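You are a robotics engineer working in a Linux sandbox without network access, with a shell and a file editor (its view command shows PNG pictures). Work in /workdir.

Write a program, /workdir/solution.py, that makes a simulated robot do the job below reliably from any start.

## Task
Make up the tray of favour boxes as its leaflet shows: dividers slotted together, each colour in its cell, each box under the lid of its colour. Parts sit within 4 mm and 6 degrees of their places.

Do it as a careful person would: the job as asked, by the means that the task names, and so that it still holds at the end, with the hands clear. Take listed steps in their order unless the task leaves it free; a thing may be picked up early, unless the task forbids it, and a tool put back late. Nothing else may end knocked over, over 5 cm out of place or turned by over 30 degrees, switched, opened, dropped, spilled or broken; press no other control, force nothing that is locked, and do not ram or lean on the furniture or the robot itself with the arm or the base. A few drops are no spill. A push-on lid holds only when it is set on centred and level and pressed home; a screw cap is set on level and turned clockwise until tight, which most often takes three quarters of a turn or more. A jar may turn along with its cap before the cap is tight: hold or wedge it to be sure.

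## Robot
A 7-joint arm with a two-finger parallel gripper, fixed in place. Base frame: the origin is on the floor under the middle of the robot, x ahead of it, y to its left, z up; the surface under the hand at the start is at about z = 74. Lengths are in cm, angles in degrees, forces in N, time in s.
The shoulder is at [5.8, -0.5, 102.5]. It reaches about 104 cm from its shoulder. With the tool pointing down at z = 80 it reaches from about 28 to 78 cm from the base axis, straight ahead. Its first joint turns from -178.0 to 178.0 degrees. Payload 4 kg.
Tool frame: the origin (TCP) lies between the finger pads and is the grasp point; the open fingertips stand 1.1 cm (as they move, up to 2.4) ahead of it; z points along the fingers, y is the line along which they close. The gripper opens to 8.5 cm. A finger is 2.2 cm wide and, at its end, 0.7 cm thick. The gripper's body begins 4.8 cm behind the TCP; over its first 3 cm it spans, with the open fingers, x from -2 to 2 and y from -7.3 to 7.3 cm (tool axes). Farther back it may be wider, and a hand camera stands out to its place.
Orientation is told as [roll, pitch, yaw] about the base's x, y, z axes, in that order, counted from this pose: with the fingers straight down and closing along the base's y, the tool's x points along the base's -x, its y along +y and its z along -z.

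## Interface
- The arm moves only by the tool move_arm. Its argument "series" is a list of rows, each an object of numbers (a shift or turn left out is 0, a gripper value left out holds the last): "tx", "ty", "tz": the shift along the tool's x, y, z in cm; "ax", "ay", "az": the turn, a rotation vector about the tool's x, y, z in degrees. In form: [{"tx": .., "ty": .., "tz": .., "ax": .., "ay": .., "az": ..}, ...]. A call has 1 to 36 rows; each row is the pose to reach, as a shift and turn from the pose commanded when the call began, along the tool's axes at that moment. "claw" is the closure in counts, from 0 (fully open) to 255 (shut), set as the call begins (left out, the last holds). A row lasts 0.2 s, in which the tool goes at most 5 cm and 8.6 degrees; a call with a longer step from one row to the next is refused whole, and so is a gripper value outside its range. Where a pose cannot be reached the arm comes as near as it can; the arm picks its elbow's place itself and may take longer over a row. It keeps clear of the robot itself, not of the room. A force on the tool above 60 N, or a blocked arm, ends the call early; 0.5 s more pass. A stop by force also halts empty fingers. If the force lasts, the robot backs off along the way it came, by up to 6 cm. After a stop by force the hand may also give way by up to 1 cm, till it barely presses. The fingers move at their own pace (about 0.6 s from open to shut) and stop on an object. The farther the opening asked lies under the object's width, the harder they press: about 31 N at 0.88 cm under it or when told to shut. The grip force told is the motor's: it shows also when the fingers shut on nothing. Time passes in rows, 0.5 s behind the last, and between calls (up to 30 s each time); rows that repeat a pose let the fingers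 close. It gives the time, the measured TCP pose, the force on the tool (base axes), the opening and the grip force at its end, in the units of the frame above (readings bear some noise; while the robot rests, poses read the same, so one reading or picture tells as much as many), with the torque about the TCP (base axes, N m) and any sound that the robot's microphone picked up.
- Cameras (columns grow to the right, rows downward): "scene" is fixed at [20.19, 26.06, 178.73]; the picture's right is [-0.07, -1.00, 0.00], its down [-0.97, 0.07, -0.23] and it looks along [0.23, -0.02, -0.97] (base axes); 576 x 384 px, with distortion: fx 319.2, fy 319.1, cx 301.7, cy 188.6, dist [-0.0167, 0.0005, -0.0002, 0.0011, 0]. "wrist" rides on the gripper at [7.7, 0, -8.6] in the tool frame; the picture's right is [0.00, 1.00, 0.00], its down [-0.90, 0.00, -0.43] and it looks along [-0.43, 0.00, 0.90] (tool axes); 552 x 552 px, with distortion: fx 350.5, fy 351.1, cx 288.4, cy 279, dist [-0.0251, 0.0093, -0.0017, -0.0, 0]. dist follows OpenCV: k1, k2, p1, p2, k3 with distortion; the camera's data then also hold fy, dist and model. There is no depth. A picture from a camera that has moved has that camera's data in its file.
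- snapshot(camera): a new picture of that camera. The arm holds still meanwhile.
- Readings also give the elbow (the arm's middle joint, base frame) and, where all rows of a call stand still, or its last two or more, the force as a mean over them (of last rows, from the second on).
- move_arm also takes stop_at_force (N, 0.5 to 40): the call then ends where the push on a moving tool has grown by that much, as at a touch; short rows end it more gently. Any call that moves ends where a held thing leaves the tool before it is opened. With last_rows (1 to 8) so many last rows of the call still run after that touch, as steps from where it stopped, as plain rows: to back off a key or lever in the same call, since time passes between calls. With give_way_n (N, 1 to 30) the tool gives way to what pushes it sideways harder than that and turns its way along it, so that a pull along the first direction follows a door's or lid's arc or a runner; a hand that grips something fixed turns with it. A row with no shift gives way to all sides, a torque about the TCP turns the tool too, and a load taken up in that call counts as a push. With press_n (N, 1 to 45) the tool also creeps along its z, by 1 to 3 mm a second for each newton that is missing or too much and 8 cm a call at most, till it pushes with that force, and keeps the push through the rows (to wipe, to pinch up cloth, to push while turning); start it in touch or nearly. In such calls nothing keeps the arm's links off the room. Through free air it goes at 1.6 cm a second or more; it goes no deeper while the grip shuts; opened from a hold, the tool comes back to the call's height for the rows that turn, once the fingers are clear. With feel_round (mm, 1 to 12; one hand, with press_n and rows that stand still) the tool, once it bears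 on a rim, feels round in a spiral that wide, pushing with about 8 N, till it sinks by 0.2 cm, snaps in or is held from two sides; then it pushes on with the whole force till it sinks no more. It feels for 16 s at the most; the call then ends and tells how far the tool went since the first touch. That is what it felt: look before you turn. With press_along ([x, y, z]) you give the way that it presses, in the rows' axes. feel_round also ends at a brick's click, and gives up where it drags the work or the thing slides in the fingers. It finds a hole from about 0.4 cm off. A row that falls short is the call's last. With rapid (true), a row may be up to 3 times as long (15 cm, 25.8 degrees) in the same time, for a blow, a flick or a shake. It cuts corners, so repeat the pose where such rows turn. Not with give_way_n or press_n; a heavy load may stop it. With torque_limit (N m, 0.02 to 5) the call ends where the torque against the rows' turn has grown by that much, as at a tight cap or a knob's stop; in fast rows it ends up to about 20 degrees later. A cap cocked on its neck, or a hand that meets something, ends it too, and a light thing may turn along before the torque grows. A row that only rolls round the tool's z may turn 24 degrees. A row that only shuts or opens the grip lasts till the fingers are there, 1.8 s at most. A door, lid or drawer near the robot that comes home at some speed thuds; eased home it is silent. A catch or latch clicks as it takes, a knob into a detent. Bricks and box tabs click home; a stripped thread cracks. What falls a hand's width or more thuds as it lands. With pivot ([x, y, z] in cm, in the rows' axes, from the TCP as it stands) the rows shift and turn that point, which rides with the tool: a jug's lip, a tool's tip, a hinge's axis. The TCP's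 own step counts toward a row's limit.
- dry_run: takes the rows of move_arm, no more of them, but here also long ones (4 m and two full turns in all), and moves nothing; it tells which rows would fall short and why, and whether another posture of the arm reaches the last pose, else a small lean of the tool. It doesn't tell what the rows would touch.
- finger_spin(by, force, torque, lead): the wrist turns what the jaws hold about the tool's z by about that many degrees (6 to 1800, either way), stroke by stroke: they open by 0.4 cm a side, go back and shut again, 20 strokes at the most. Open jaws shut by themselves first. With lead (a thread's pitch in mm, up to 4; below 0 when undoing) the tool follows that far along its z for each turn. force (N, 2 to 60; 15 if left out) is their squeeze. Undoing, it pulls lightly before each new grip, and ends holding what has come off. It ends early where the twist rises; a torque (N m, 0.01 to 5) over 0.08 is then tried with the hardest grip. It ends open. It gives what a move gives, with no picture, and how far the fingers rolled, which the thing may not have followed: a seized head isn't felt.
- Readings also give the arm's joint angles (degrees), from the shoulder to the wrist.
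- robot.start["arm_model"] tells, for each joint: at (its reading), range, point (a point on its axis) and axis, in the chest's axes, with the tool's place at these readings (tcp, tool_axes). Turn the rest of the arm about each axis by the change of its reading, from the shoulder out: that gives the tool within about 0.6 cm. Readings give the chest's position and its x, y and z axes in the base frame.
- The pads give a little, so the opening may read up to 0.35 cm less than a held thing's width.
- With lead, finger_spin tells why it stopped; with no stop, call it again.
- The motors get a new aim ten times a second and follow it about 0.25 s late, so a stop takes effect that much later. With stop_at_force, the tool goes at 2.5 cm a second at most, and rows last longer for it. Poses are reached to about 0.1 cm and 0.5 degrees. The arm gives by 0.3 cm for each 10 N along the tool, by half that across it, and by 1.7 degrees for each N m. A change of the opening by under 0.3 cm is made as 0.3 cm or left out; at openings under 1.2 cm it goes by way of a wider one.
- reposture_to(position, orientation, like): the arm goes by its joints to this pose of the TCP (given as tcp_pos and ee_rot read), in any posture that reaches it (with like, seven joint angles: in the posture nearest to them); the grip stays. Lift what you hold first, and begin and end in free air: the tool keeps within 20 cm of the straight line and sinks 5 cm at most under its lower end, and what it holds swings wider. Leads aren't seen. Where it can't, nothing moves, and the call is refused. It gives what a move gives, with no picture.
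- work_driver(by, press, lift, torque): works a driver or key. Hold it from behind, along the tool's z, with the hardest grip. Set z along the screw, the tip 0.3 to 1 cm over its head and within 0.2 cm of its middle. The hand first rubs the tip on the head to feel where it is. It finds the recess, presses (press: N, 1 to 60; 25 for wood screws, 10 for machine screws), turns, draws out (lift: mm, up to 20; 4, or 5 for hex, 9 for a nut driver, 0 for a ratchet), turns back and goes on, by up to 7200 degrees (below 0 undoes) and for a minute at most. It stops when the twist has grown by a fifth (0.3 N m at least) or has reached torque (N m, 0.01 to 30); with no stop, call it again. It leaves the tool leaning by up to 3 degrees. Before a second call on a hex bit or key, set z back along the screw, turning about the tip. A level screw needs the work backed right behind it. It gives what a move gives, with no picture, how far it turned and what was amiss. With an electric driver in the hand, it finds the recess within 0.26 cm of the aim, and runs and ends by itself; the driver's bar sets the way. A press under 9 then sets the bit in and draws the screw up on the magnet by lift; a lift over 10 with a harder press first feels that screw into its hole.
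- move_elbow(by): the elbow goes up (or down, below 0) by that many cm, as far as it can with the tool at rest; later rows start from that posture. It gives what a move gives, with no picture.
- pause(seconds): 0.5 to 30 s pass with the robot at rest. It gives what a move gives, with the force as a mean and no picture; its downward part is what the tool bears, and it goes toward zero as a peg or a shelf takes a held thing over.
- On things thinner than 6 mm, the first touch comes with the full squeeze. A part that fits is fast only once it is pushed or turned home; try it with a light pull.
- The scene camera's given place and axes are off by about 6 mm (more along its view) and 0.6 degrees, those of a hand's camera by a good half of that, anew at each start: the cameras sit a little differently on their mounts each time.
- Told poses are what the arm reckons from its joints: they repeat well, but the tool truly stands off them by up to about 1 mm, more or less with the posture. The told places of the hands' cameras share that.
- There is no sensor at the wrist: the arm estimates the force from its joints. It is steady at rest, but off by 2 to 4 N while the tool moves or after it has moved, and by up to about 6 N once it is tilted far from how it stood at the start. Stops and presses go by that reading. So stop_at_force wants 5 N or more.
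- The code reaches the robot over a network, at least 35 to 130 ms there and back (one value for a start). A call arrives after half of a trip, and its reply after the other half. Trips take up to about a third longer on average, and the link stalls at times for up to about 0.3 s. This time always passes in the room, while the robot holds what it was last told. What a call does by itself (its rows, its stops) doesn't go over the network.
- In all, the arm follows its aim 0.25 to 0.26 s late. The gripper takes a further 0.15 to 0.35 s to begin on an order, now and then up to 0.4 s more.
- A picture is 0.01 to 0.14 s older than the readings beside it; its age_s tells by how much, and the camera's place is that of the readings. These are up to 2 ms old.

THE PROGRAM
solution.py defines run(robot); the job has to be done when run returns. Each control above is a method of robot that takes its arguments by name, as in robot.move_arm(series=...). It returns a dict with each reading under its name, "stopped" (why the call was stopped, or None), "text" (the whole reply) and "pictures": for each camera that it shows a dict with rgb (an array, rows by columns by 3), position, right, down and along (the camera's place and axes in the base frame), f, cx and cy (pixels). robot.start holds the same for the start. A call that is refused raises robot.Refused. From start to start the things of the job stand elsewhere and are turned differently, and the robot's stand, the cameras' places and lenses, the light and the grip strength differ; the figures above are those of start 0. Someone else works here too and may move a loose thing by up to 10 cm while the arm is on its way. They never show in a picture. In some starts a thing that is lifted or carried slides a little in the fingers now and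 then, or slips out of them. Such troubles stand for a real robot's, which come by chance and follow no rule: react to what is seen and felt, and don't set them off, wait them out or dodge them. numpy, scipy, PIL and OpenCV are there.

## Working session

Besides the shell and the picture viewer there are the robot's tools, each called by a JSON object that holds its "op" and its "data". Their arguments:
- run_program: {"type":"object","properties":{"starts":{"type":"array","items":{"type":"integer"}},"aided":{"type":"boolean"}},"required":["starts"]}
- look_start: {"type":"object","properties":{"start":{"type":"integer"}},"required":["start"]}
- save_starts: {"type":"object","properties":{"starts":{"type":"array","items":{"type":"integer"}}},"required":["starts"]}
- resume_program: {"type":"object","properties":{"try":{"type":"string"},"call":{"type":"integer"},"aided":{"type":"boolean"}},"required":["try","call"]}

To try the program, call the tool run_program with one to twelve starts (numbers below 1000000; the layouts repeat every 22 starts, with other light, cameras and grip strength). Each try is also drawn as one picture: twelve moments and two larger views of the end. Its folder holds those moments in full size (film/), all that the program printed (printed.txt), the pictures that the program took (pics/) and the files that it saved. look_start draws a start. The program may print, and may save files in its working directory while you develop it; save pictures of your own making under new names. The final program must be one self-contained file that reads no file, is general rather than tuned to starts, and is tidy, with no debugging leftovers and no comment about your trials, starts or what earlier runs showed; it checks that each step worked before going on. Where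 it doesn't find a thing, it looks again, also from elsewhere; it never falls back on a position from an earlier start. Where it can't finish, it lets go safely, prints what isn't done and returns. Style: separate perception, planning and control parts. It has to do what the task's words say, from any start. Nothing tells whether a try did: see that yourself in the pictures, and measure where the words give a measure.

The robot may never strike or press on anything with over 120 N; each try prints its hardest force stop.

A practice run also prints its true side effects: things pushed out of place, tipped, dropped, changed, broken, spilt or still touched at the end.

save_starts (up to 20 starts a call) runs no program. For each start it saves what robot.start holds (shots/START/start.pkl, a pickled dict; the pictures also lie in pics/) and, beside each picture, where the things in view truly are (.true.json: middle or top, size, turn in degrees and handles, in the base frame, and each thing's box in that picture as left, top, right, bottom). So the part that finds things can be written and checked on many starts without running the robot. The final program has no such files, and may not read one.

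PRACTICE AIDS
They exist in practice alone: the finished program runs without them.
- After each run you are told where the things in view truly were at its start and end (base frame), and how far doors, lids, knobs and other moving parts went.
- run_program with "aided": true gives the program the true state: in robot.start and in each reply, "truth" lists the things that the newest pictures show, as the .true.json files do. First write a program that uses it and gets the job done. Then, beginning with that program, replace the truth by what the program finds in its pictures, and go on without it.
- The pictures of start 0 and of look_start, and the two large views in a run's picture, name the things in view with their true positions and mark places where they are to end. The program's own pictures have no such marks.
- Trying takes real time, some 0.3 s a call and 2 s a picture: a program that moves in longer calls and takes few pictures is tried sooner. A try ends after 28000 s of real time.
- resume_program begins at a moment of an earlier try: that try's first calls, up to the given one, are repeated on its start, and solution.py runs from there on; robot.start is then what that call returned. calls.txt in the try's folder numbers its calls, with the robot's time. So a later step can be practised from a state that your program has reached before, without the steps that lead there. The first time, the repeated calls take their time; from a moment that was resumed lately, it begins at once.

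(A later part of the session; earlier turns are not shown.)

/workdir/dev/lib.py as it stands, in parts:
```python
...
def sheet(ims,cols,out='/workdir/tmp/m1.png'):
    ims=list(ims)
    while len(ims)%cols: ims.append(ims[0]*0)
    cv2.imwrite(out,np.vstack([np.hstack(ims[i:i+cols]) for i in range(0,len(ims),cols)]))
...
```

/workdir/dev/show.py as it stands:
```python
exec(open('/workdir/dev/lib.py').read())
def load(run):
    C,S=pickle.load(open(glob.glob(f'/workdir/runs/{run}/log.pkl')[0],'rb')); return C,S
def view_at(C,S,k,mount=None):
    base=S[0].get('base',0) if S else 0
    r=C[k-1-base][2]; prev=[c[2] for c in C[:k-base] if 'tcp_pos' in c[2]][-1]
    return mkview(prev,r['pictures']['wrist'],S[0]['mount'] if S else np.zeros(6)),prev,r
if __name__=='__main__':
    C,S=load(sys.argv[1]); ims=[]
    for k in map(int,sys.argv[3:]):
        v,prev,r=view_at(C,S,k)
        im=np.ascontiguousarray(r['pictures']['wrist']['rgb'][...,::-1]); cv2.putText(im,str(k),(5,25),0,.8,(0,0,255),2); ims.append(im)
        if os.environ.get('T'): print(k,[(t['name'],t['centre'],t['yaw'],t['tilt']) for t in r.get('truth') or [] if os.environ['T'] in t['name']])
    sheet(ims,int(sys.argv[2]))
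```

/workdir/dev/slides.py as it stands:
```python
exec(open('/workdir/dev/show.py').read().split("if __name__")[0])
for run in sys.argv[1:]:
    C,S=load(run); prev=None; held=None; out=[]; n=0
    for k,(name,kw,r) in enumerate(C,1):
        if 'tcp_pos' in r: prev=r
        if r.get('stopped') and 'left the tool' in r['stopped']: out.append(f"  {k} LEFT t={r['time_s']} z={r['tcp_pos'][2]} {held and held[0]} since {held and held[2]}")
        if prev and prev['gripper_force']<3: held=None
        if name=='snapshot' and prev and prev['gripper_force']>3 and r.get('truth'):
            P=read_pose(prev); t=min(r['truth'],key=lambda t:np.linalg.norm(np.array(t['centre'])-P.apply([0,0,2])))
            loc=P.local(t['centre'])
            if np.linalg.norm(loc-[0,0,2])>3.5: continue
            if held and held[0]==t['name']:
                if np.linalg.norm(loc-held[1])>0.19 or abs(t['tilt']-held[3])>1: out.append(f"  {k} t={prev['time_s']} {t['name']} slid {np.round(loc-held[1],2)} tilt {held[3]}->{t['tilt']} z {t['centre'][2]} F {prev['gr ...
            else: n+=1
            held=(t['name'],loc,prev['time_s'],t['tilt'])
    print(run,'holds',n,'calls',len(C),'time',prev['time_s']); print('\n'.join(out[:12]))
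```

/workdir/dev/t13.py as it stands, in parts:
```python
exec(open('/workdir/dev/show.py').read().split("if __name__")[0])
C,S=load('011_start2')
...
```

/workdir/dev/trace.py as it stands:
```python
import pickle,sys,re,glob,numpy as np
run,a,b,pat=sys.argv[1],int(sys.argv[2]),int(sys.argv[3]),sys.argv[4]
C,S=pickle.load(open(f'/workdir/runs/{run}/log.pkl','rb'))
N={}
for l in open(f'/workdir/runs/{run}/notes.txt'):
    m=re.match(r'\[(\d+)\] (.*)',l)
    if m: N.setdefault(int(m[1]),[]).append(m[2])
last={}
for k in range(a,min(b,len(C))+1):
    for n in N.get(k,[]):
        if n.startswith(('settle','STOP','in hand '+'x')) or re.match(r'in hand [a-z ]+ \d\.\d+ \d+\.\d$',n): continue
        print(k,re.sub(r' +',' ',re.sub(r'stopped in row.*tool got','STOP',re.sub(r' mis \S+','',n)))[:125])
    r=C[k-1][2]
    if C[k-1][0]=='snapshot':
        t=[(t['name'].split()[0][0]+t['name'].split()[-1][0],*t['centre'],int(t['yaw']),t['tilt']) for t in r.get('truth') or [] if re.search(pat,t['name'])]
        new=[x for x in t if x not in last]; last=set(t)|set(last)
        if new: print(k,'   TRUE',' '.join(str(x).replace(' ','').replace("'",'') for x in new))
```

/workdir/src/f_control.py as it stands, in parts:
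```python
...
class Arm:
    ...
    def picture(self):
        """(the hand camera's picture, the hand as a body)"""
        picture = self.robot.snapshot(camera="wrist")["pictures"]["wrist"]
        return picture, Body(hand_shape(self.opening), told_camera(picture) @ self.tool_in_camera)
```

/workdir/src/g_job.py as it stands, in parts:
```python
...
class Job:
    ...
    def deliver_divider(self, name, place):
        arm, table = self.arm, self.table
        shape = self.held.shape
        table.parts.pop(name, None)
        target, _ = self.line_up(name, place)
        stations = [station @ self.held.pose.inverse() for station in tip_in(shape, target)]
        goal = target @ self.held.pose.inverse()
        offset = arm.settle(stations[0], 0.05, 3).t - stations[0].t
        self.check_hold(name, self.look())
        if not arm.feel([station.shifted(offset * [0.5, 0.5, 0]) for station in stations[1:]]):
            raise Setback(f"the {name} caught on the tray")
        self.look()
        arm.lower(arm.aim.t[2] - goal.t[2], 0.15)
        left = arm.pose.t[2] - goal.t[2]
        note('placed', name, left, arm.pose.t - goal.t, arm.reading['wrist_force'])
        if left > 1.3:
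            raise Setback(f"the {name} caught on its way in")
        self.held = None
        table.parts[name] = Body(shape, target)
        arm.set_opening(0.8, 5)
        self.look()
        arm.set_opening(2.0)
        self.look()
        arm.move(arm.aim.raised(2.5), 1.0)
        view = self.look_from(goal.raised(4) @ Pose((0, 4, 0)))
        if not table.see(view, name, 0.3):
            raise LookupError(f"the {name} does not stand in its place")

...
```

{"op": "run_program", "data": {"starts": [3,5,6,7,8,9,10,11], "aided": true}}

```text
start 3: the program ran to its end; ended at 180 s after 111 calls; force stops 0; side effects: none; picture: runs/012_start3/film.png
truly, at the start (base frame, cm): brown favour tray middle [38.5, 31.6, 75.2], turned 40.0 degrees; long slotted divider middle [52.3, 47.8, 76.1], turned -51.0 degrees; short slotted divider middle [46.4, 43.0, 76.1], turned -51.0 degrees; short slotted divider middle [49.4, 45.4, 76.1], turned -51.0 degrees; red favour box middle [18.5, 44.8, 76.0], turned 138.0 degrees; red favour box lid middle [44.6, 14.3, 74.8], turned 72.0 degrees; yellow favour box middle [22.4, 34.2, 76.0], turned -110.0 degrees; yellow favour box lid middle [63.2, 3.9, 74.8], turned 121.0 degrees; green favour box middle [35.0, 55.6, 76.0], turned 77.0 degrees; green favour box lid middle [54.6, 12.3, 74.8], turned -42.0 degrees; pink favour box middle [30.0, 64.4, 76.0], turned 158.0 degrees; pink favour box lid middle [73.0, 30.9, 74.8], turned -158.0 degrees; blue favour box middle [9.9, 52.7, 76.0], turned 177.0 degrees; blue favour box lid middle [49.6, 24.8, 74.8], turned -32.0 degrees; white favour box middle [31.4, 46.2, 76.0], turned -76.0 degrees; white favour box lid middle [59.5, 19.3, 74.8], turned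 69.0 degrees
truly, at the end (base frame, cm): brown favour tray middle [38.5, 31.6, 75.2], turned 40.0 degrees; long slotted divider middle [38.5, 31.6, 75.4], turned -140.0 degrees; short slotted divider middle [36.5, 29.9, 75.4], turned -50.0 degrees; short slotted divider middle [49.9, 45.5, 76.0], turned -50.0 degrees; red favour box middle [18.5, 44.8, 76.0], turned 138.0 degrees; red favour box lid middle [44.6, 14.3, 74.8], turned 72.0 degrees; yellow favour box middle [22.4, 34.2, 76.0], turned -110.0 degrees; yellow favour box lid middle [63.2, 3.9, 74.8], turned 121.0 degrees; green favour box middle [35.0, 55.6, 76.0], turned 77.0 degrees; green favour box lid middle [54.6, 12.3, 74.8], turned -42.0 degrees; pink favour box middle [30.0, 64.4, 76.0], turned 158.0 degrees; pink favour box lid middle [73.0, 30.9, 74.8], turned -158.0 degrees; blue favour box middle [9.9, 52.7, 76.0], turned 177.0 degrees; blue favour box lid middle [49.6, 24.8, 74.8], turned -32.0 degrees; white favour box middle [31.4, 46.2, 76.0], turned -76.0 degrees; white favour box lid middle [59.5, 19.3, 74.8], turned 69.0 degrees
FAILED LookupError('second short divider')

start 5: the program ran to its end; ended at 543 s after 421 calls; force stops 0; side effects: none; picture: runs/012_start5/film.png
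truly, at the start (base frame, cm): brown favour tray middle [50.3, 15.1, 75.2], turned -84.0 degrees; long slotted divider middle [67.0, 29.3, 76.1], turned -58.0 degrees; short slotted divider middle [60.5, 25.3, 76.1], turned -58.0 degrees; short slotted divider middle [63.8, 27.3, 76.1], turned -58.0 degrees; red favour box middle [57.4, 41.1, 76.0], turned 71.0 degrees; red favour box lid middle [63.0, -3.8, 74.8], turned 14.0 degrees; yellow favour box middle [26.7, 41.5, 76.0], turned -153.0 degrees; yellow favour box lid middle [88.2, 8.3, 74.8], turned 105.0 degrees; green favour box middle [36.3, 50.8, 76.0], turned -113.0 degrees; green favour box lid middle [77.2, 17.5, 74.8], turned -100.0 degrees; pink favour box middle [52.6, 48.4, 76.0], turned 93.0 degrees; pink favour box lid middle [66.4, 7.9, 74.8], turned -153.0 degrees; blue favour box middle [33.1, 31.6, 76.0], turned 79.0 degrees; blue favour box lid middle [80.0, 0.9, 74.8], turned 35.0 degrees; white favour box middle [44.5, 33.5, 76.0], turned 74.0 degrees; white favour box lid middle [74.5, -7.6, 74.8], turned 123.0 degrees
truly, at the end (base frame, cm): brown favour tray middle [50.3, 15.1, 75.2], turned -83.0 degrees; long slotted divider middle [50.3, 15.1, 75.4], turned 97.0 degrees; short slotted divider middle [50.0, 17.8, 75.4], turned 7.0 degrees; red favour box lid middle [52.4, 20.9, 77.7], turned 7.0 degrees; yellow favour box lid middle [53.0, 15.5, 77.7], turned 7.0 degrees; green favour box lid middle [53.6, 9.9, 77.7], turned -173.0 degrees; pink favour box lid middle [47.0, 20.3, 77.7], turned -173.0 degrees; blue favour box middle [47.7, 14.7, 76.3], turned 7.0 degrees; blue favour box lid middle [47.7, 14.7, 77.7], turned 97.0 degrees; white favour box lid middle [48.3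, 9.4, 77.7], turned 97.0 degrees; divider rack middle [63.8, 27.3, 74.7], turned -58.0 degrees

start 6: the program ran to its end; ended at 523 s after 436 calls; force stops 0; side effects: none; picture: runs/012_start6/film.png
truly, at the start (base frame, cm): brown favour tray middle [50.6, 30.8, 75.2], turned -44.0 degrees; long slotted divider middle [65.7, 42.5, 76.1], turned -51.0 degrees; short slotted divider middle [59.8, 37.8, 76.1], turned -51.0 degrees; short slotted divider middle [62.8, 40.1, 76.1], turned -51.0 degrees; red favour box middle [46.8, 63.5, 76.0], turned 129.0 degrees; red favour box lid middle [61.1, 15.4, 74.8], turned -135.0 degrees; yellow favour box middle [36.8, 40.4, 76.0], turned -45.0 degrees; yellow favour box lid middle [79.7, 15.0, 74.8], turned 162.0 degrees; green favour box middle [37.3, 29.1, 76.0], turned -3.0 degrees; green favour box lid middle [67.8, 7.0, 74.8], turned -143.0 degrees; pink favour box middle [35.2, 52.4, 76.0], turned -146.0 degrees; pink favour box lid middle [42.7, 21.2, 74.8], turned -67.0 degrees; blue favour box middle [26.4, 40.3, 76.0], turned -15.0 degrees; blue favour box lid middle [67.9, 29.0, 74.8], turned 46.0 degrees; white favour box middle [52.5, 45.2, 76.0], turned -84.0 degrees; white favour box lid middle [47.8, 13.1, 74.8], turned -75.0 degrees
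truly, at the end (base frame, cm): brown favour tray middle [50.6, 30.8, 75.2], turned -45.0 degrees; short slotted divider middle [48.7, 32.8, 75.4], turned 45.0 degrees; short slotted divider middle [52.5, 28.9, 75.4], turned 44.0 degrees; red favour box lid middle [48.7, 36.7, 77.7], turned -135.0 degrees; yellow favour box lid middle [52.6, 32.7, 77.7], turned 135.0 degrees; green favour box lid middle [56.4, 28.8, 77.7], turned 135.0 degrees; pink favour box lid middle [44.9, 32.8, 77.7], turned -45.0 degrees; blue favour box lid middle [48.7, 28.9, 77.7], turned 46.0 degrees; white favour box lid middle [52.5, 25.2, 77.7], turned -45.0 degrees; divider rack middle [62.8, 40.1, 74.7], turned -51.0 degrees; favour tray leaflet middle [73.6, 61.5, 87.3], turned -43.0 degrees

start 7: the program ran to its end; ended at 550 s after 436 calls; force stops 0; side effects: none; picture: runs/012_start7/film.png
truly, at the start (base frame, cm): brown favour tray middle [37.9, 46.5, 75.2], turned 121.0 degrees; long slotted divider middle [61.9, 41.0, 76.1], turned -47.0 degrees; short slotted divider middle [56.3, 35.8, 76.1], turned -47.0 degrees; short slotted divider middle [59.1, 38.4, 76.1], turned -47.0 degrees; red favour box middle [48.3, 31.5, 76.0], turned 112.0 degrees; red favour box lid middle [55.0, 8.5, 74.8], turned 67.0 degrees; yellow favour box middle [38.4, 27.8, 76.0], turned 54.0 degrees; yellow favour box lid middle [76.2, 23.7, 74.8], turned -59.0 degrees; green favour box middle [30.5, 60.0, 76.0], turned 18.0 degrees; green favour box lid middle [49.6, 20.7, 74.8], turned 163.0 degrees; pink favour box middle [46.5, 55.3, 76.0], turned -119.0 degrees; pink favour box lid middle [72.1, 32.9, 74.8], turned 34.0 degrees; blue favour box middle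 [25.5, 40.3, 76.0], turned 130.0 degrees; blue favour box lid middle [73.4, 11.9, 74.8], turned 107.0 degrees; white favour box middle [21.1, 53.3, 76.0], turned -7.0 degrees; white favour box lid middle [61.5, 22.8, 74.8], turned -100.0 degrees
truly, at the end (base frame, cm): brown favour tray middle [38.1, 46.5, 75.2], turned 121.0 degrees; short slotted divider middle [36.7, 48.9, 75.4], turned 31.0 degrees; short slotted divider middle [39.5, 44.3, 75.4], turned 31.0 degrees; red favour box lid middle [37.7, 52.8, 77.7], turned 121.0 degrees; yellow favour box lid middle [40.5, 48.1, 77.7], turned 31.0 degrees; green favour box lid middle [43.1, 43.5, 77.7], turned -59.0 degrees; pink favour box lid middle [33.0, 49.9, 77.7], turned 31.0 degrees; blue favour box lid middle [35.9, 45.3, 77.7], turned 121.0 degrees; white favour box lid middle [38.7, 40.6, 77.7], turned -59.0 degrees; divider rack middle [59.1, 38.4, 74.7], turned -47.0 degrees; favour tray leaflet middle [76.5, 57.3, 87.3], turned -38.0 degrees

start 8: the program ran to its end; ended at 570 s after 450 calls; force stops 0; side effects: none; picture: runs/012_start8/film.png
truly, at the start (base frame, cm): brown favour tray middle [49.0, 22.3, 75.2], turned -53.0 degrees; long slotted divider middle [63.9, 38.5, 76.1], turned -62.0 degrees; short slotted divider middle [57.2, 34.9, 76.1], turned -62.0 degrees; short slotted divider middle [60.6, 36.7, 76.1], turned -62.0 degrees; red favour box middle [37.9, 39.8, 76.0], turned -30.0 degrees; red favour box lid middle [77.4, 1.4, 74.8], turned 5.0 degrees; yellow favour box middle [29.4, 59.4, 76.0], turned 91.0 degrees; yellow favour box lid middle [43.9, 10.6, 74.8], turned 20.0 degrees; green favour box middle [34.3, 31.7, 76.0], turned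 -172.0 degrees; green favour box lid middle [67.7, -4.4, 74.8], turned 36.0 degrees; pink favour box middle [42.4, 54.6, 76.0], turned 51.0 degrees; pink favour box lid middle [89.2, 22.0, 74.8], turned -179.0 degrees; blue favour box middle [24.2, 40.8, 76.0], turned 30.0 degrees; blue favour box lid middle [58.7, 10.0, 74.8], turned -173.0 degrees; white favour box middle [33.2, 51.7, 76.0], turned 43.0 degrees; white favour box lid middle [68.5, 23.4, 74.8], turned 40.0 degrees
truly, at the end (base frame, cm): brown favour tray middle [49.2, 22.3, 75.2], turned -53.0 degrees; long slotted divider middle [49.3, 22.3, 75.4], turned 127.0 degrees; red favour box middle [48.3, 28.3, 76.3], turned -53.0 degrees; red favour box lid middle [48.3, 28.3, 77.7], turned 37.0 degrees; yellow favour box middle [51.6, 23.7, 76.3], turned -54.0 degrees; yellow favour box lid middle [51.6, 23.8, 77.7], turned -54.0 degrees; green favour box lid middle [54.8, 19.5, 77.7], turned 127.0 degrees; pink favour box lid middle [43.9, 25.0, 77.7], turned -143.0 degrees; blue favour box lid middle [47.2, 20.7, 77.7], turned -53.0 degrees; white favour box lid middle [50.6, 16.4, 77.7], turned 37.0 degrees; divider rack middle [60.6, 36.7, 74.7], turned -62.0 degrees

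start 9: the program ran to its end; ended at 504 s after 381 calls; force stops 0; side effects: none; picture: runs/012_start9/film.png
truly, at the start (base frame, cm): brown favour tray middle [48.9, 8.6, 75.2], turned 140.0 degrees; long slotted divider middle [64.4, 33.3, 76.1], turned -31.0 degrees; short slotted divider middle [60.5, 26.8, 76.1], turned -31.0 degrees; short slotted divider middle [62.4, 30.1, 76.1], turned -31.0 degrees; red favour box middle [39.1, 35.1, 76.0], turned 150.0 degrees; red favour box lid middle [84.5, 16.5, 74.8], turned 40.0 degrees; yellow favour box middle [48.9, 27.6, 76.0], turned -21.0 degrees; yellow favour box lid middle [72.4, -12.8, 74.8], turned 142.0 degrees; green favour box middle [31.7, 31.6, 76.0], turned -115.0 degrees; green favour box lid middle [76.9, 22.4, 74.8], turned 2.0 degrees; pink favour box middle [44.0, 46.3, 76.0], turned -37.0 degrees; pink favour box lid middle [63.3, 16.2, 74.8], turned -46.0 degrees; blue favour box middle [24.9, 38.9, 76.0], turned 84.0 degrees; blue favour box lid middle [70.6, 10.7, 74.8], turned 172.0 degrees; white favour box middle [55.2, 20.0, 76.0], turned -66.0 degrees; white favour box lid middle [73.3, 0.3, 74.8], turned -12.0 degrees
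truly, at the end (base frame, cm): brown favour tray middle [48.9, 8.5, 75.2], turned 140.0 degrees; short slotted divider middle [46.9, 10.2, 75.4], turned 50.0 degrees; short slotted divider middle [51.0, 6.8, 75.4], turned 50.0 degrees; red favour box lid middle [46.5, 14.1, 77.7], turned 50.0 degrees; yellow favour box lid middle [50.7, 10.6, 77.7], turned 140.0 degrees; green favour box middle [55.0, 7.1, 76.3], turned 141.0 degrees; green favour box lid middle [55.0, 7.1, 77.7], turned -39.0 degrees; pink favour box lid middle [43.0, 9.9, 77.7], turned -40.0 degrees; blue favour box lid middle [47.2, 6.6, 77.7], turned -130.0 degrees; white favour box lid middle [51.4, 3.0, 77.7], turned 50.0 degrees; divider rack middle [62.4, 30.1, 74.7], turned -31.0 degrees

start 10: the program ran to its end; ended at 361 s after 259 calls; force stops 0; side effects: none; picture: runs/012_start10/film.png
truly, at the start (base frame, cm): brown favour tray middle [39.6, 26.8, 75.2], turned 105.0 degrees; long slotted divider middle [64.6, 39.8, 76.1], turned -30.0 degrees; short slotted divider middle [60.8, 33.2, 76.1], turned -30.0 degrees; short slotted divider middle [62.7, 36.5, 76.1], turned -30.0 degrees; red favour box middle [29.8, 48.6, 76.0], turned -38.0 degrees; red favour box lid middle [48.0, 11.2, 74.8], turned 178.0 degrees; yellow favour box middle [26.2, 38.2, 76.0], turned 52.0 degrees; yellow favour box lid middle [69.2, 17.2, 74.8], turned -90.0 degrees; green favour box middle [38.2, 46.2, 76.0], turned 115.0 degrees; green favour box lid middle [59.6, 10.3, 74.8], turned -34.0 degrees; pink favour box middle [46.3, 56.4, 76.0], turned -112.0 degrees; pink favour box lid middle [66.7, 1.0, 74.8], turned -166.0 degrees; blue favour box middle [23.1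, 53.8, 76.0], turned 127.0 degrees; blue favour box lid middle [77.0, 26.0, 74.8], turned -30.0 degrees; white favour box middle [51.3, 40.4, 76.0], turned -4.0 degrees; white favour box lid middle [53.8, 4.1, 74.8], turned 156.0 degrees
truly, at the end (base frame, cm): brown favour tray middle [39.6, 26.7, 75.2], turned 105.0 degrees; long slotted divider middle [39.6, 26.7, 75.4], turned 105.0 degrees; short slotted divider middle [38.9, 29.3, 75.4], turned 15.0 degrees; short slotted divider middle [40.3, 24.1, 75.4], turned 15.0 degrees; red favour box lid middle [40.8, 32.7, 77.7], turned -165.0 degrees; yellow favour box middle [42.2, 27.4, 76.3], turned 105.0 degrees; yellow favour box lid middle [52.7, 22.0, 74.8], turned -177.0 degrees; green favour box middle [43.6, 22.2, 76.3], turned -165.0 degrees; green favour box lid middle [59.6, 10.3, 74.8], turned -34.0 degrees; pink favour box middle [35.6, 31.3, 76.3], turned -75.0 degrees; pink favour box lid middle [66.7, 1.0, 74.8], turned -166.0 degrees; blue favour box middle [37.0, 26.0, 76.3], turned 105.0 degrees; blue favour box lid middle [77.0, 26.0, 74.8], turned -30.0 degrees; white favour box middle [38.5, 20.7, 76.3], turned -75.0 degrees; white favour box lid middle [53.8, 4.1, 74.8], turned 156.0 degrees; divider rack middle [62.6, 36.4, 74.7], turned -30.0 degrees
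FAILED LookupError('yellow lid')

start 11: the program ran to its end; ended at 492 s after 387 calls; force stops 0; side effects: none; picture: runs/012_start11/film.png
truly, at the start (base frame, cm): brown favour tray middle [40.3, 33.6, 75.2], turned 118.0 degrees; long slotted divider middle [55.1, 48.7, 76.1], turned -56.0 degrees; short slotted divider middle [48.7, 44.4, 76.1], turned -56.0 degrees; short slotted divider middle [51.9, 46.5, 76.1], turned -56.0 degrees; red favour box middle [12.9, 57.6, 76.0], turned 165.0 degrees; red favour box lid middle [54.2, 20.7, 74.8], turned 178.0 degrees; yellow favour box middle [28.0, 28.8, 76.0], turned 49.0 degrees; yellow favour box lid middle [73.8, 24.2, 74.8], turned -24.0 degrees; green favour box middle [26.8, 52.2, 76.0], turned 156.0 degrees; green favour box lid middle [60.5, 0.8, 74.8], turned -39.0 degrees; pink favour box middle [35.0, 67.3, 76.0], turned -176.0 degrees; pink favour box lid middle [65.2, 18.0, 74.8], turned -156.0 degrees; blue favour box middle [20.0, 36.9, 76.0], turned 63.0 degrees; blue favour box lid middle [60.1, 26.2, 74.8], turned -47.0 degrees; white favour box middle [37.5, 52.2, 76.0], turned 62.0 degrees; white favour box lid middle [66.3, 34.7, 74.8], turned -159.0 degrees
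truly, at the end (base frame, cm): brown favour tray middle [40.3, 33.5, 75.2], turned 118.0 degrees; short slotted divider middle [39.0, 35.9, 75.4], turned -152.0 degrees; short slotted divider middle [41.6, 31.1, 75.4], turned -152.0 degrees; red favour box middle [40.1, 39.7, 76.3], turned 118.0 degrees; red favour box lid middle [40.1, 39.8, 77.7], turned -152.0 degrees; yellow favour box lid middle [42.6, 34.9, 77.7], turned -61.0 degrees; green favour box lid middle [45.2, 30.0, 77.7], turned -62.0 degrees; pink favour box middle [35.3, 37.2, 76.3], turned 118.0 degrees; pink favour box lid middle [35.3, 37.2, 77.7], turned -152.0 degrees; blue favour box lid middle [38.0, 32.3, 77.7], turned -62.0 degrees; white favour box lid middle [40.5, 27.5, 77.7], turned -152.0 degrees; divider rack middle [51.9, 46.5, 74.7], turned -56.0 degrees; favour tray leaflet middle [63.2, 63.1, 87.3], turned -43.0 degrees
```

```bash
cd /workdir && python dev/slides.py 012_start{3,5,6,7,8,9,10,11}; for r in 3 5 6 7 8 9 10 11; do echo -n "$r: "; grep SETBACK runs/012_start$r/notes.txt | sed -E 's/SETBACK the //; s/caught on its way in/jam/; s/\(stopped in row.*held thing.*/SLIP/' | tr '\n' ';' | cut -c1-400; echo; done
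```

```text
012_start3 holds 2 calls 111 time 180.1
  41 t=92.7 long slotted divider slid [-0.03 -0.02  0.03] tilt 0->3 z 78.4 F 38.7
  43 t=96.5 long slotted divider slid [-0.01 -0.04  0.02] tilt 3->0 z 77.0 F 38.8
  65 t=121.7 short slotted divider slid [ 0.03 -0.02  0.08] tilt 1->4 z 78.3 F 38.9
  67 t=125.6 short slotted divider slid [-0.02 -0.03  0.03] tilt 4->0 z 76.9 F 39.0
  83 LEFT t=143.9 z=83.25 None since None
012_start5 holds 18 calls 421 time 543.2
  40 t=101.6 long slotted divider slid [-0.19  0.    0.03] tilt 1->0 z 81.1 F 40.0
  42 t=102.6 long slotted divider slid [ 0.    0.04 -0.06] tilt 0->3 z 78.3 F 39.8
  44 t=106.3 long slotted divider slid [-0.02  0.03  0.04] tilt 3->0 z 77.0 F 39.3
  66 t=133.3 short slotted divider slid [-0.02  0.01  0.01] tilt 0->4 z 78.4 F 40.3
  68 t=137.2 short slotted divider slid [-0.04  0.    0.  ] tilt 4->0 z 77.0 F 40.0
  89 t=160.3 short slotted divider slid [-0.06  0.08  0.05] tilt 0->5 z 78.4 F 39.9
  91 t=164.3 short slotted divider slid [ 0.09  0.01 -0.01] tilt 5->0 z 77.0 F 40.0
  132 t=214.1 yellow favour box slid [-0.2  -0.02 -0.01] tilt 0->0 z 82.1 F 9.0
  154 t=240.9 green favour box slid [-0.12 -0.21  0.01] tilt 0->0 z 82.1 F 8.6
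  193 LEFT t=288.5 z=84.96 None since None
  244 t=346.1 red favour box lid slid [ 0.05 -0.21  0.08] tilt 0->0 z 80.9 F 10.4
  287 t=394.6 yellow favour box lid slid [-0.05 -0.23  0.01] tilt 0->1 z 80.9 F 9.0
012_start6 holds 17 calls 436 time 522.6
  39 t=95.2 long slotted divider slid [-0.05  0.02  0.02] tilt 4->0 z 81.1 F 36.1
  41 t=96.1 long slotted divider slid [ 0.04  0.01 -0.05] tilt 0->3 z 78.4 F 36.1
  43 t=99.7 long slotted divider slid [0.06 0.01 0.01] tilt 3->0 z 77.0 F 36.0
  66 t=123.7 short slotted divider slid [0.03 0.02 0.03] tilt 0->5 z 78.4 F 36.5
  68 t=127.6 short slotted divider slid [-0.07  0.   -0.07] tilt 5->0 z 77.1 F 35.1
  89 t=151.7 short slotted divider slid [-0.05  0.05  0.06] tilt 0->4 z 78.4 F 36.1
  91 t=155.6 short slotted divider slid [ 0.02 -0.03 -0.06] tilt 4->0 z 77.1 F 36.1
012_start7 holds 17 calls 436 time 549.8
  42 t=101.5 long slotted divider slid [-0.22  0.04  0.02] tilt 0->0 z 81.2 F 33.1
  44 t=102.4 long slotted divider slid [0.   0.01 0.02] tilt 0->3 z 78.4 F 32.7
  46 t=106.0 long slotted divider slid [ 0.04 -0.03  0.03] tilt 3->0 z 77.0 F 33.3
  70 t=134.5 short slotted divider slid [ 0.04 -0.02 -0.05] tilt 0->5 z 78.4 F 33.3
  72 t=138.3 short slotted divider slid [ 0.04 -0.07  0.03] tilt 5->1 z 77.0 F 33.0
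  95 t=162.8 short slotted divider slid [-0.05  0.01 -0.02] tilt 0->4 z 78.3 F 33.4
  97 t=166.6 short slotted divider slid [-0.06 -0.    0.01] tilt 4->0 z 77.0 F 32.9
  268 t=359.6 red favour box lid slid [-0.21 -0.01  0.01] tilt 0->1 z 79.4 F 8.3
  341 t=447.3 green favour box lid slid [-0.2  -0.02  0.03] tilt 0->0 z 80.8 F 7.4
012_start8 holds 17 calls 450 time 569.9
  40 t=92.4 long slotted divider slid [ 0.05  0.06 -0.08] tilt 0->3 z 78.4 F 41.0
  42 t=96.1 long slotted divider slid [-0.02 -0.04  0.01] tilt 3->0 z 77.0 F 40.9
  66 t=125.2 short slotted divider slid [ 0.01  0.03 -0.05] tilt 1->4 z 78.4 F 40.9
  68 t=129.1 short slotted divider slid [ 0.01 -0.03  0.02] tilt 4->0 z 77.0 F 40.9
  91 t=155.0 short slotted divider slid [-0.06 -0.01  0.09] tilt 0->4 z 78.3 F 40.9
  93 t=158.9 short slotted divider slid [ 0.    0.02 -0.07] tilt 4->0 z 77.0 F 40.6
  350 t=462.3 green favour box lid slid [ 0.04 -0.09  0.02] tilt 2->0 z 79.5 F 9.4
012_start9 holds 17 calls 381 time 503.8
  46 t=107.9 long slotted divider slid [-0.03  0.09 -0.13] tilt 0->3 z 78.4 F 16.5
  48 t=111.6 long slotted divider slid [0.03 0.   0.03] tilt 3->0 z 77.0 F 16.2
  69 t=135.2 short slotted divider slid [-0.12  0.   -0.05] tilt 1->4 z 78.4 F 16.8
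  71 t=139.1 short slotted divider slid [ 0.05 -0.04 -0.01] tilt 4->0 z 77.0 F 16.1
  92 t=164.0 short slotted divider slid [-0.13  0.04  0.02] tilt 0->4 z 78.3 F 16.5
  94 t=167.9 short slotted divider slid [ 0.07 -0.    0.02] tilt 4->0 z 77.0 F 16.2
012_start10 holds 11 calls 259 time 361.1
  44 t=103.8 long slotted divider slid [ 0.08 -0.02 -0.05] tilt 0->3 z 78.4 F 21.3
  46 t=107.5 long slotted divider slid [-0.04  0.01 -0.  ] tilt 3->0 z 77.0 F 21.0
  68 t=133.2 short slotted divider slid [ 0.04  0.04 -0.04] tilt 1->5 z 78.4 F 21.4
  70 t=137.1 short slotted divider slid [ 0.04  0.02 -0.  ] tilt 5->1 z 77.1 F 21.2
  91 t=159.6 short slotted divider slid [ 0.08 -0.07  0.01] tilt 0->5 z 78.3 F 21.3
  93 t=163.5 short slotted divider slid [-0.1  -0.01 -0.07] tilt 5->1 z 77.0 F 21.2
  214 t=311.3 blue favour box slid [ 0.07 -0.04  0.29] tilt 0->0 z 81.8 F 4.8
  254 LEFT t=357.8 z=82.9 yellow favour box lid since 353.2
012_start11 holds 17 calls 387 time 491.7
  41 t=90.8 long slotted divider slid [-0.04 -0.03  0.08] tilt 1->3 z 78.3 F 20.1
  43 t=94.6 long slotted divider slid [ 0.03 -0.   -0.05] tilt 3->0 z 77.0 F 21.0
  64 t=118.2 short slotted divider slid [ 0.09 -0.   -0.04] tilt 0->5 z 78.3 F 20.3
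  66 t=122.1 short slotted divider slid [ 0.01 -0.06 -0.03] tilt 5->0 z 77.0 F 20.8
  87 t=147.8 short slotted divider slid [-0.03  0.02  0.  ] tilt 0->5 z 78.3 F 20.2
  89 t=151.8 short slotted divider slid [-0.   -0.06 -0.06] tilt 5->0 z 77.0 F 20.1
3: [84] second short divider has left the fingers;[89] fingers met something beside the second short divider;

5: [194] white box has left the fingers;[248] red lid jam;

6: [258] red lid jam;[266] red lid jam;[276] red lid jam;[283] red lid jam;[290] red lid jam;[421] blue lid jam;

7: [239] red lid jam;[249] red lid jam;[259] red lid jam;[269] red lid jam;[315] yellow lid jam;

8: [119] red box jam;[172] green box jam;[331] green lid jam;[339] green lid jam;[410] white lid jam;

9: [312] green lid jam;

10: [254] arm stopped on its way SLIP;[256] yellow lid has left the fingers;

11: [255] red lid jam;
```

```bash
cd /workdir && python dev/trace.py 012_start3 70 111 'short' | cut -c1-130; python dev/trace.py 012_start10 244 259 'yellow.*lid' | cut -c1-130
```

```text
70    TRUE (sd,36.5,29.9,75.4,-50,0) (sd,49.3,45.3,76.1,-51,0)
76 first short divider sup 1.00 view 0.76 brown at [36.35 29.91 74.25] yaw 129.5 d [ 0.03 0.18 -0. ] r [ 0. -0. -0.2]
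76 ===== second short divider
78 second short divider sup 0.96 view 1.00 brown at [49.3 45.34 75. ] yaw 129.0 d [-0.08 -0.02 0. ] r [-0. -0. -0.05]
81 lower 2.0 2.13 None [0.9, 1.3, 1.7] [-0.04 0.03 -2.08]
82 gripped second short divider 0.4 39.6
84 in hand sup 0.53 view 0.54 brown at [49.32 45.21 80.01] yaw 129.2 d [-0.06 -0.04 -0. ] r [-0.03 -0.02 -0.07]
84 SETBACK the second short divider has left the fingers
84    TRUE (sd,49.7,45.4,76.0,-51,29)
86 second short divider sup 0.66 view 0.85 brown at [48.71 44.81 75. ] yaw 128.8 d [-0.59 -0.54 -0. ] r [-0. -0. -0.25]
89 lower 2.0 1.1 STOP [2.6, 1.3, 1.8] [ 0.08 -0.02 -1.04]
89 SETBACK the fingers met something beside the second short divider
92 second short divider sup 0.53 view 0.69 brown at [49.02 45.12 75. ] yaw 129.5 d [ 0.31 0.31 -0. ] r [ 0. -0. 0.76]
92    TRUE (sd,49.9,45.5,76.0,-50,29)
108 relocated second short divider set() [48.71 44.81 76.1 ] set()
108 Traceback (most recent call last):
245 red lid sup 0.99 view 1.00 red at [40.86 32.75 76.99] yaw 15.3 d [ 0.06 -0.01 -0.01] r [-0.07 0.08 -0.09]
245 ===== yellow lid
245    TRUE (yl,69.2,17.2,74.8,-90,0)
247 yellow lid sup 1.00 view 1.00 yellow at [69.21 17.25 74.01] yaw -0.2 d [0.03 0.08 0.01] r [-0. 0. -0.12]
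250 lower 2.0 1.99 None [-0.7, -0.3, 3.6] [ 0.05 -0.01 -1.99]
251 gripped yellow lid 5.21 7.0
253 in hand sup 0.94 view 0.72 yellow at [69.16 17.28 80.05] yaw -0.1 d [-0. -0.01 0.01] r [-0.05 0. 0.06]
253    TRUE (yl,69.2,17.2,80.8,-90,0)
254 SETBACK the arm stopped on its way (stopped in row 18: the held thing left the tool; the commanded pose is now the measured o
256 in hand sup 0.47 view 0.72 green at [43.48 22.9 79.16] yaw 105.2 d [-0.2 0.93 -0.87] r [-2.17 -0.6 0.02]
256 SETBACK the yellow lid has left the fingers
256 Traceback (most recent call last):
256    TRUE (yl,52.7,22.0,74.8,-177,180)
```

```bash
cd /workdir && python dev/trace.py 012_start6 248 303 'red' | grep -v lower | cut -c1-118 | sed 's/view 0... red at//'; python -c "import mujoco" 2>&1 | tail -1
```

```text
249 in hand sup 1.00  [61.16 15.24 80.02] yaw 44.4 d [-0. -0.05 0. ] r [-0.41 0.31 -0.18]
249    TRUE (rb,48.6,36.6,76.3,136,0) (rl,61.2,15.4,80.9,-136,0)
251 in hand sup 0.98  [44.75 32.65 80.01] yaw 45.3 d [0.01 0. 0.01] r [-0.06 -0.1 0.02]
251 red box sup 0.89 view 1.00 red at [48.65 36.64 74.36] yaw 45.5 d [ 0.01 0.05 -0. ] r [-0. -0. 0.08]
251    TRUE (rl,44.7,32.7,80.8,-135,1)
257 in hand sup 0.95  [48.55 36.7 78.63] yaw 45.3 d [-0. -0. 0.] r [-0.05 0.05 -0.03]
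257    TRUE (rl,48.5,36.8,79.4,-135,1)
258 placed red lid 0.5 1.22 [-0.02 0.02 1.22]
258 SETBACK the red lid caught on its way in
261 in hand sup 0.99  [44.69 32.7 80.07] yaw 45.4 d [-0.02 -0.02 0. ] r [-0.69 0.72 0.03]
261 red box sup 0.97 view 1.00 red at [48.62 36.63 74.36] yaw 45.4 d [-0.03 -0.01 -0. ] r [-0. 0. -0.06]
261    TRUE (rb,48.6,36.7,76.3,135,0) (rl,44.7,32.8,80.9,-135,0)
265 in hand sup 0.97  [48.64 36.62 78.75] yaw 45.3 d [-0. -0. 0.01] r [-0.05 0.03 -0.05]
265    TRUE (rl,48.6,36.7,79.5,-135,1)
266 placed red lid 0.55 1.17 [-0.03 -0.01 1.17]
266 SETBACK the red lid caught on its way in
269 in hand sup 0.99  [44.67 32.63 80.1 ] yaw 45.4 d [-0. -0. 0.] r [-0.23 0.24 0.04]
269 red box sup 1.00 view 1.00 red at [48.62 36.65 74.35] yaw 45.4 d [-0. 0.01 -0. ] r [-0. 0. 0.02]
269    TRUE (rb,48.5,36.7,76.3,135,0) (rl,44.7,32.7,80.9,-135,1)
275 in hand sup 0.99  [48.66 36.62 78.62] yaw 45.3 d [-0. -0. 0.01] r [-0.09 0.07 -0.07]
275    TRUE (rl,48.6,36.7,79.4,-135,1)
276 placed red lid 0.55 1.11 [ 0.05 -0.04 1.11]
276 SETBACK the red lid caught on its way in
279 in hand sup 0.99  [44.67 32.71 80.06] yaw 45.4 d [-0. -0. 0.] r [-0.12 0.3 0.13]
279 red box sup 0.99 view 1.00 red at [48.68 36.68 74.35] yaw 45.5 d [0.06 0.03 0. ] r [-0. 0. 0.06]
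279    TRUE (rl,44.6,32.8,80.9,-135,1)
282 in hand sup 0.98  [48.65 36.69 78.68] yaw 45.4 d [-0. -0. 0.] r [-0.07 0.09 -0.07]
282    TRUE (rl,48.6,36.8,79.5,-135,1)
283 placed red lid 0.55 1.17 [-0.03 -0.04 1.17]
283 SETBACK the red lid caught on its way in
286 in hand sup 0.99  [44.73 32.68 80.1 ] yaw 45.4 d [-0.01 -0.01 0. ] r [-0.44 0.39 0.02]
286 red box sup 0.95 view 1.00 red at [48.68 36.69 74.35] yaw 45.3 d [-0.01 0.01 -0. ] r [-0. 0. -0.14]
289 in hand sup 0.99  [48.65 36.68 78.68] yaw 45.3 d [-0.01 -0.01 0. ] r [-0.09 0.14 -0.05]
290 placed red lid 0.6 1.11 [ 0.03 -0.03 1.11]
290 SETBACK the red lid caught on its way in
293 in hand sup 0.98  [44.68 32.73 80.08] yaw 45.3 d [-0.02 -0.02 0.01] r [-0.96 0.79 -0. ]
293 red box sup 0.92 view 1.00 red at [48.69 36.69 74.35] yaw 45.2 d [ 0.01 -0.01 0. ] r [-0. 0. -0.1]
293    TRUE (rl,44.7,32.8,80.9,-135,1)
298 in hand sup 0.94  [48.65 36.67 78.69] yaw 45.3 d [-0.01 -0.01 0. ] r [-0.23 0.21 -0.02]
299 placed red lid 0.6 0.64 [ 0.02 -0.01 0.64]
303 red lid sup 1.00 view 1.00 red at [48.72 36.74 77.01] yaw 45.3 d [0.03 0.05 0. ] r [ 0.15 -0.1 0.08]
303 ===== yellow lid
303    TRUE (rl,48.7,36.7,77.7,-135,0)
```

```bash
cd /workdir && python - <<'E'
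exec(open('/workdir/dev/show.py').read().split("if __name__")[0])
ims=[]
for run,ks in (('012_start3',(84,86,92)),('012_start10',(253,256,258))):
    C,S=load(run)
    for k in ks:
        if C[k-1][0]!='snapshot' or 'wrist' not in C[k-1][2]['pictures']:
            k=max(j for j,c in enumerate(C,1) if c[0]=='snapshot' and 'wrist' in c[2]['pictures'] and j<=k+1)
        im=np.ascontiguousarray(C[k-1][2]['pictures']['wrist']['rgb'][...,::-1]); cv2.putText(im,str(k),(5,25),0,.8,(0,0,255),2); ims.append(im)
sheet(ims,3)
print(C[253][2]['text'][:600]); print(len(C[253][1]['series']))
E
```

```text
time_s: 357.8
tcp_pos: [45.37, 21.76, 82.9]
ee_rot: [0.1, -0.3, -81.7]
wrist_force: [2.2, 2.1, 0.6]
ft_torque: [-0.27, 0.33, -0.17]
grip_width: 4.88
gripper_force: 0.1
joint angles: [4.2, 41.2, -38.5, 102.2, 33.5, 48.7, 39.6]
elbow: [33.4, 1.4, 134.4]
joints allow a turn about the tool's z of: [300.0, -160.0]
chest position: [-0.0, 0.0, 102.47]
chest axes: [[1.0, 0.0, 0.0], [0.0, 1.0, 0.0], [0.0, 0.0, 1.0]]
stopped in row 18: the held thing left the tool; the commanded pose is now the measured one
19
```

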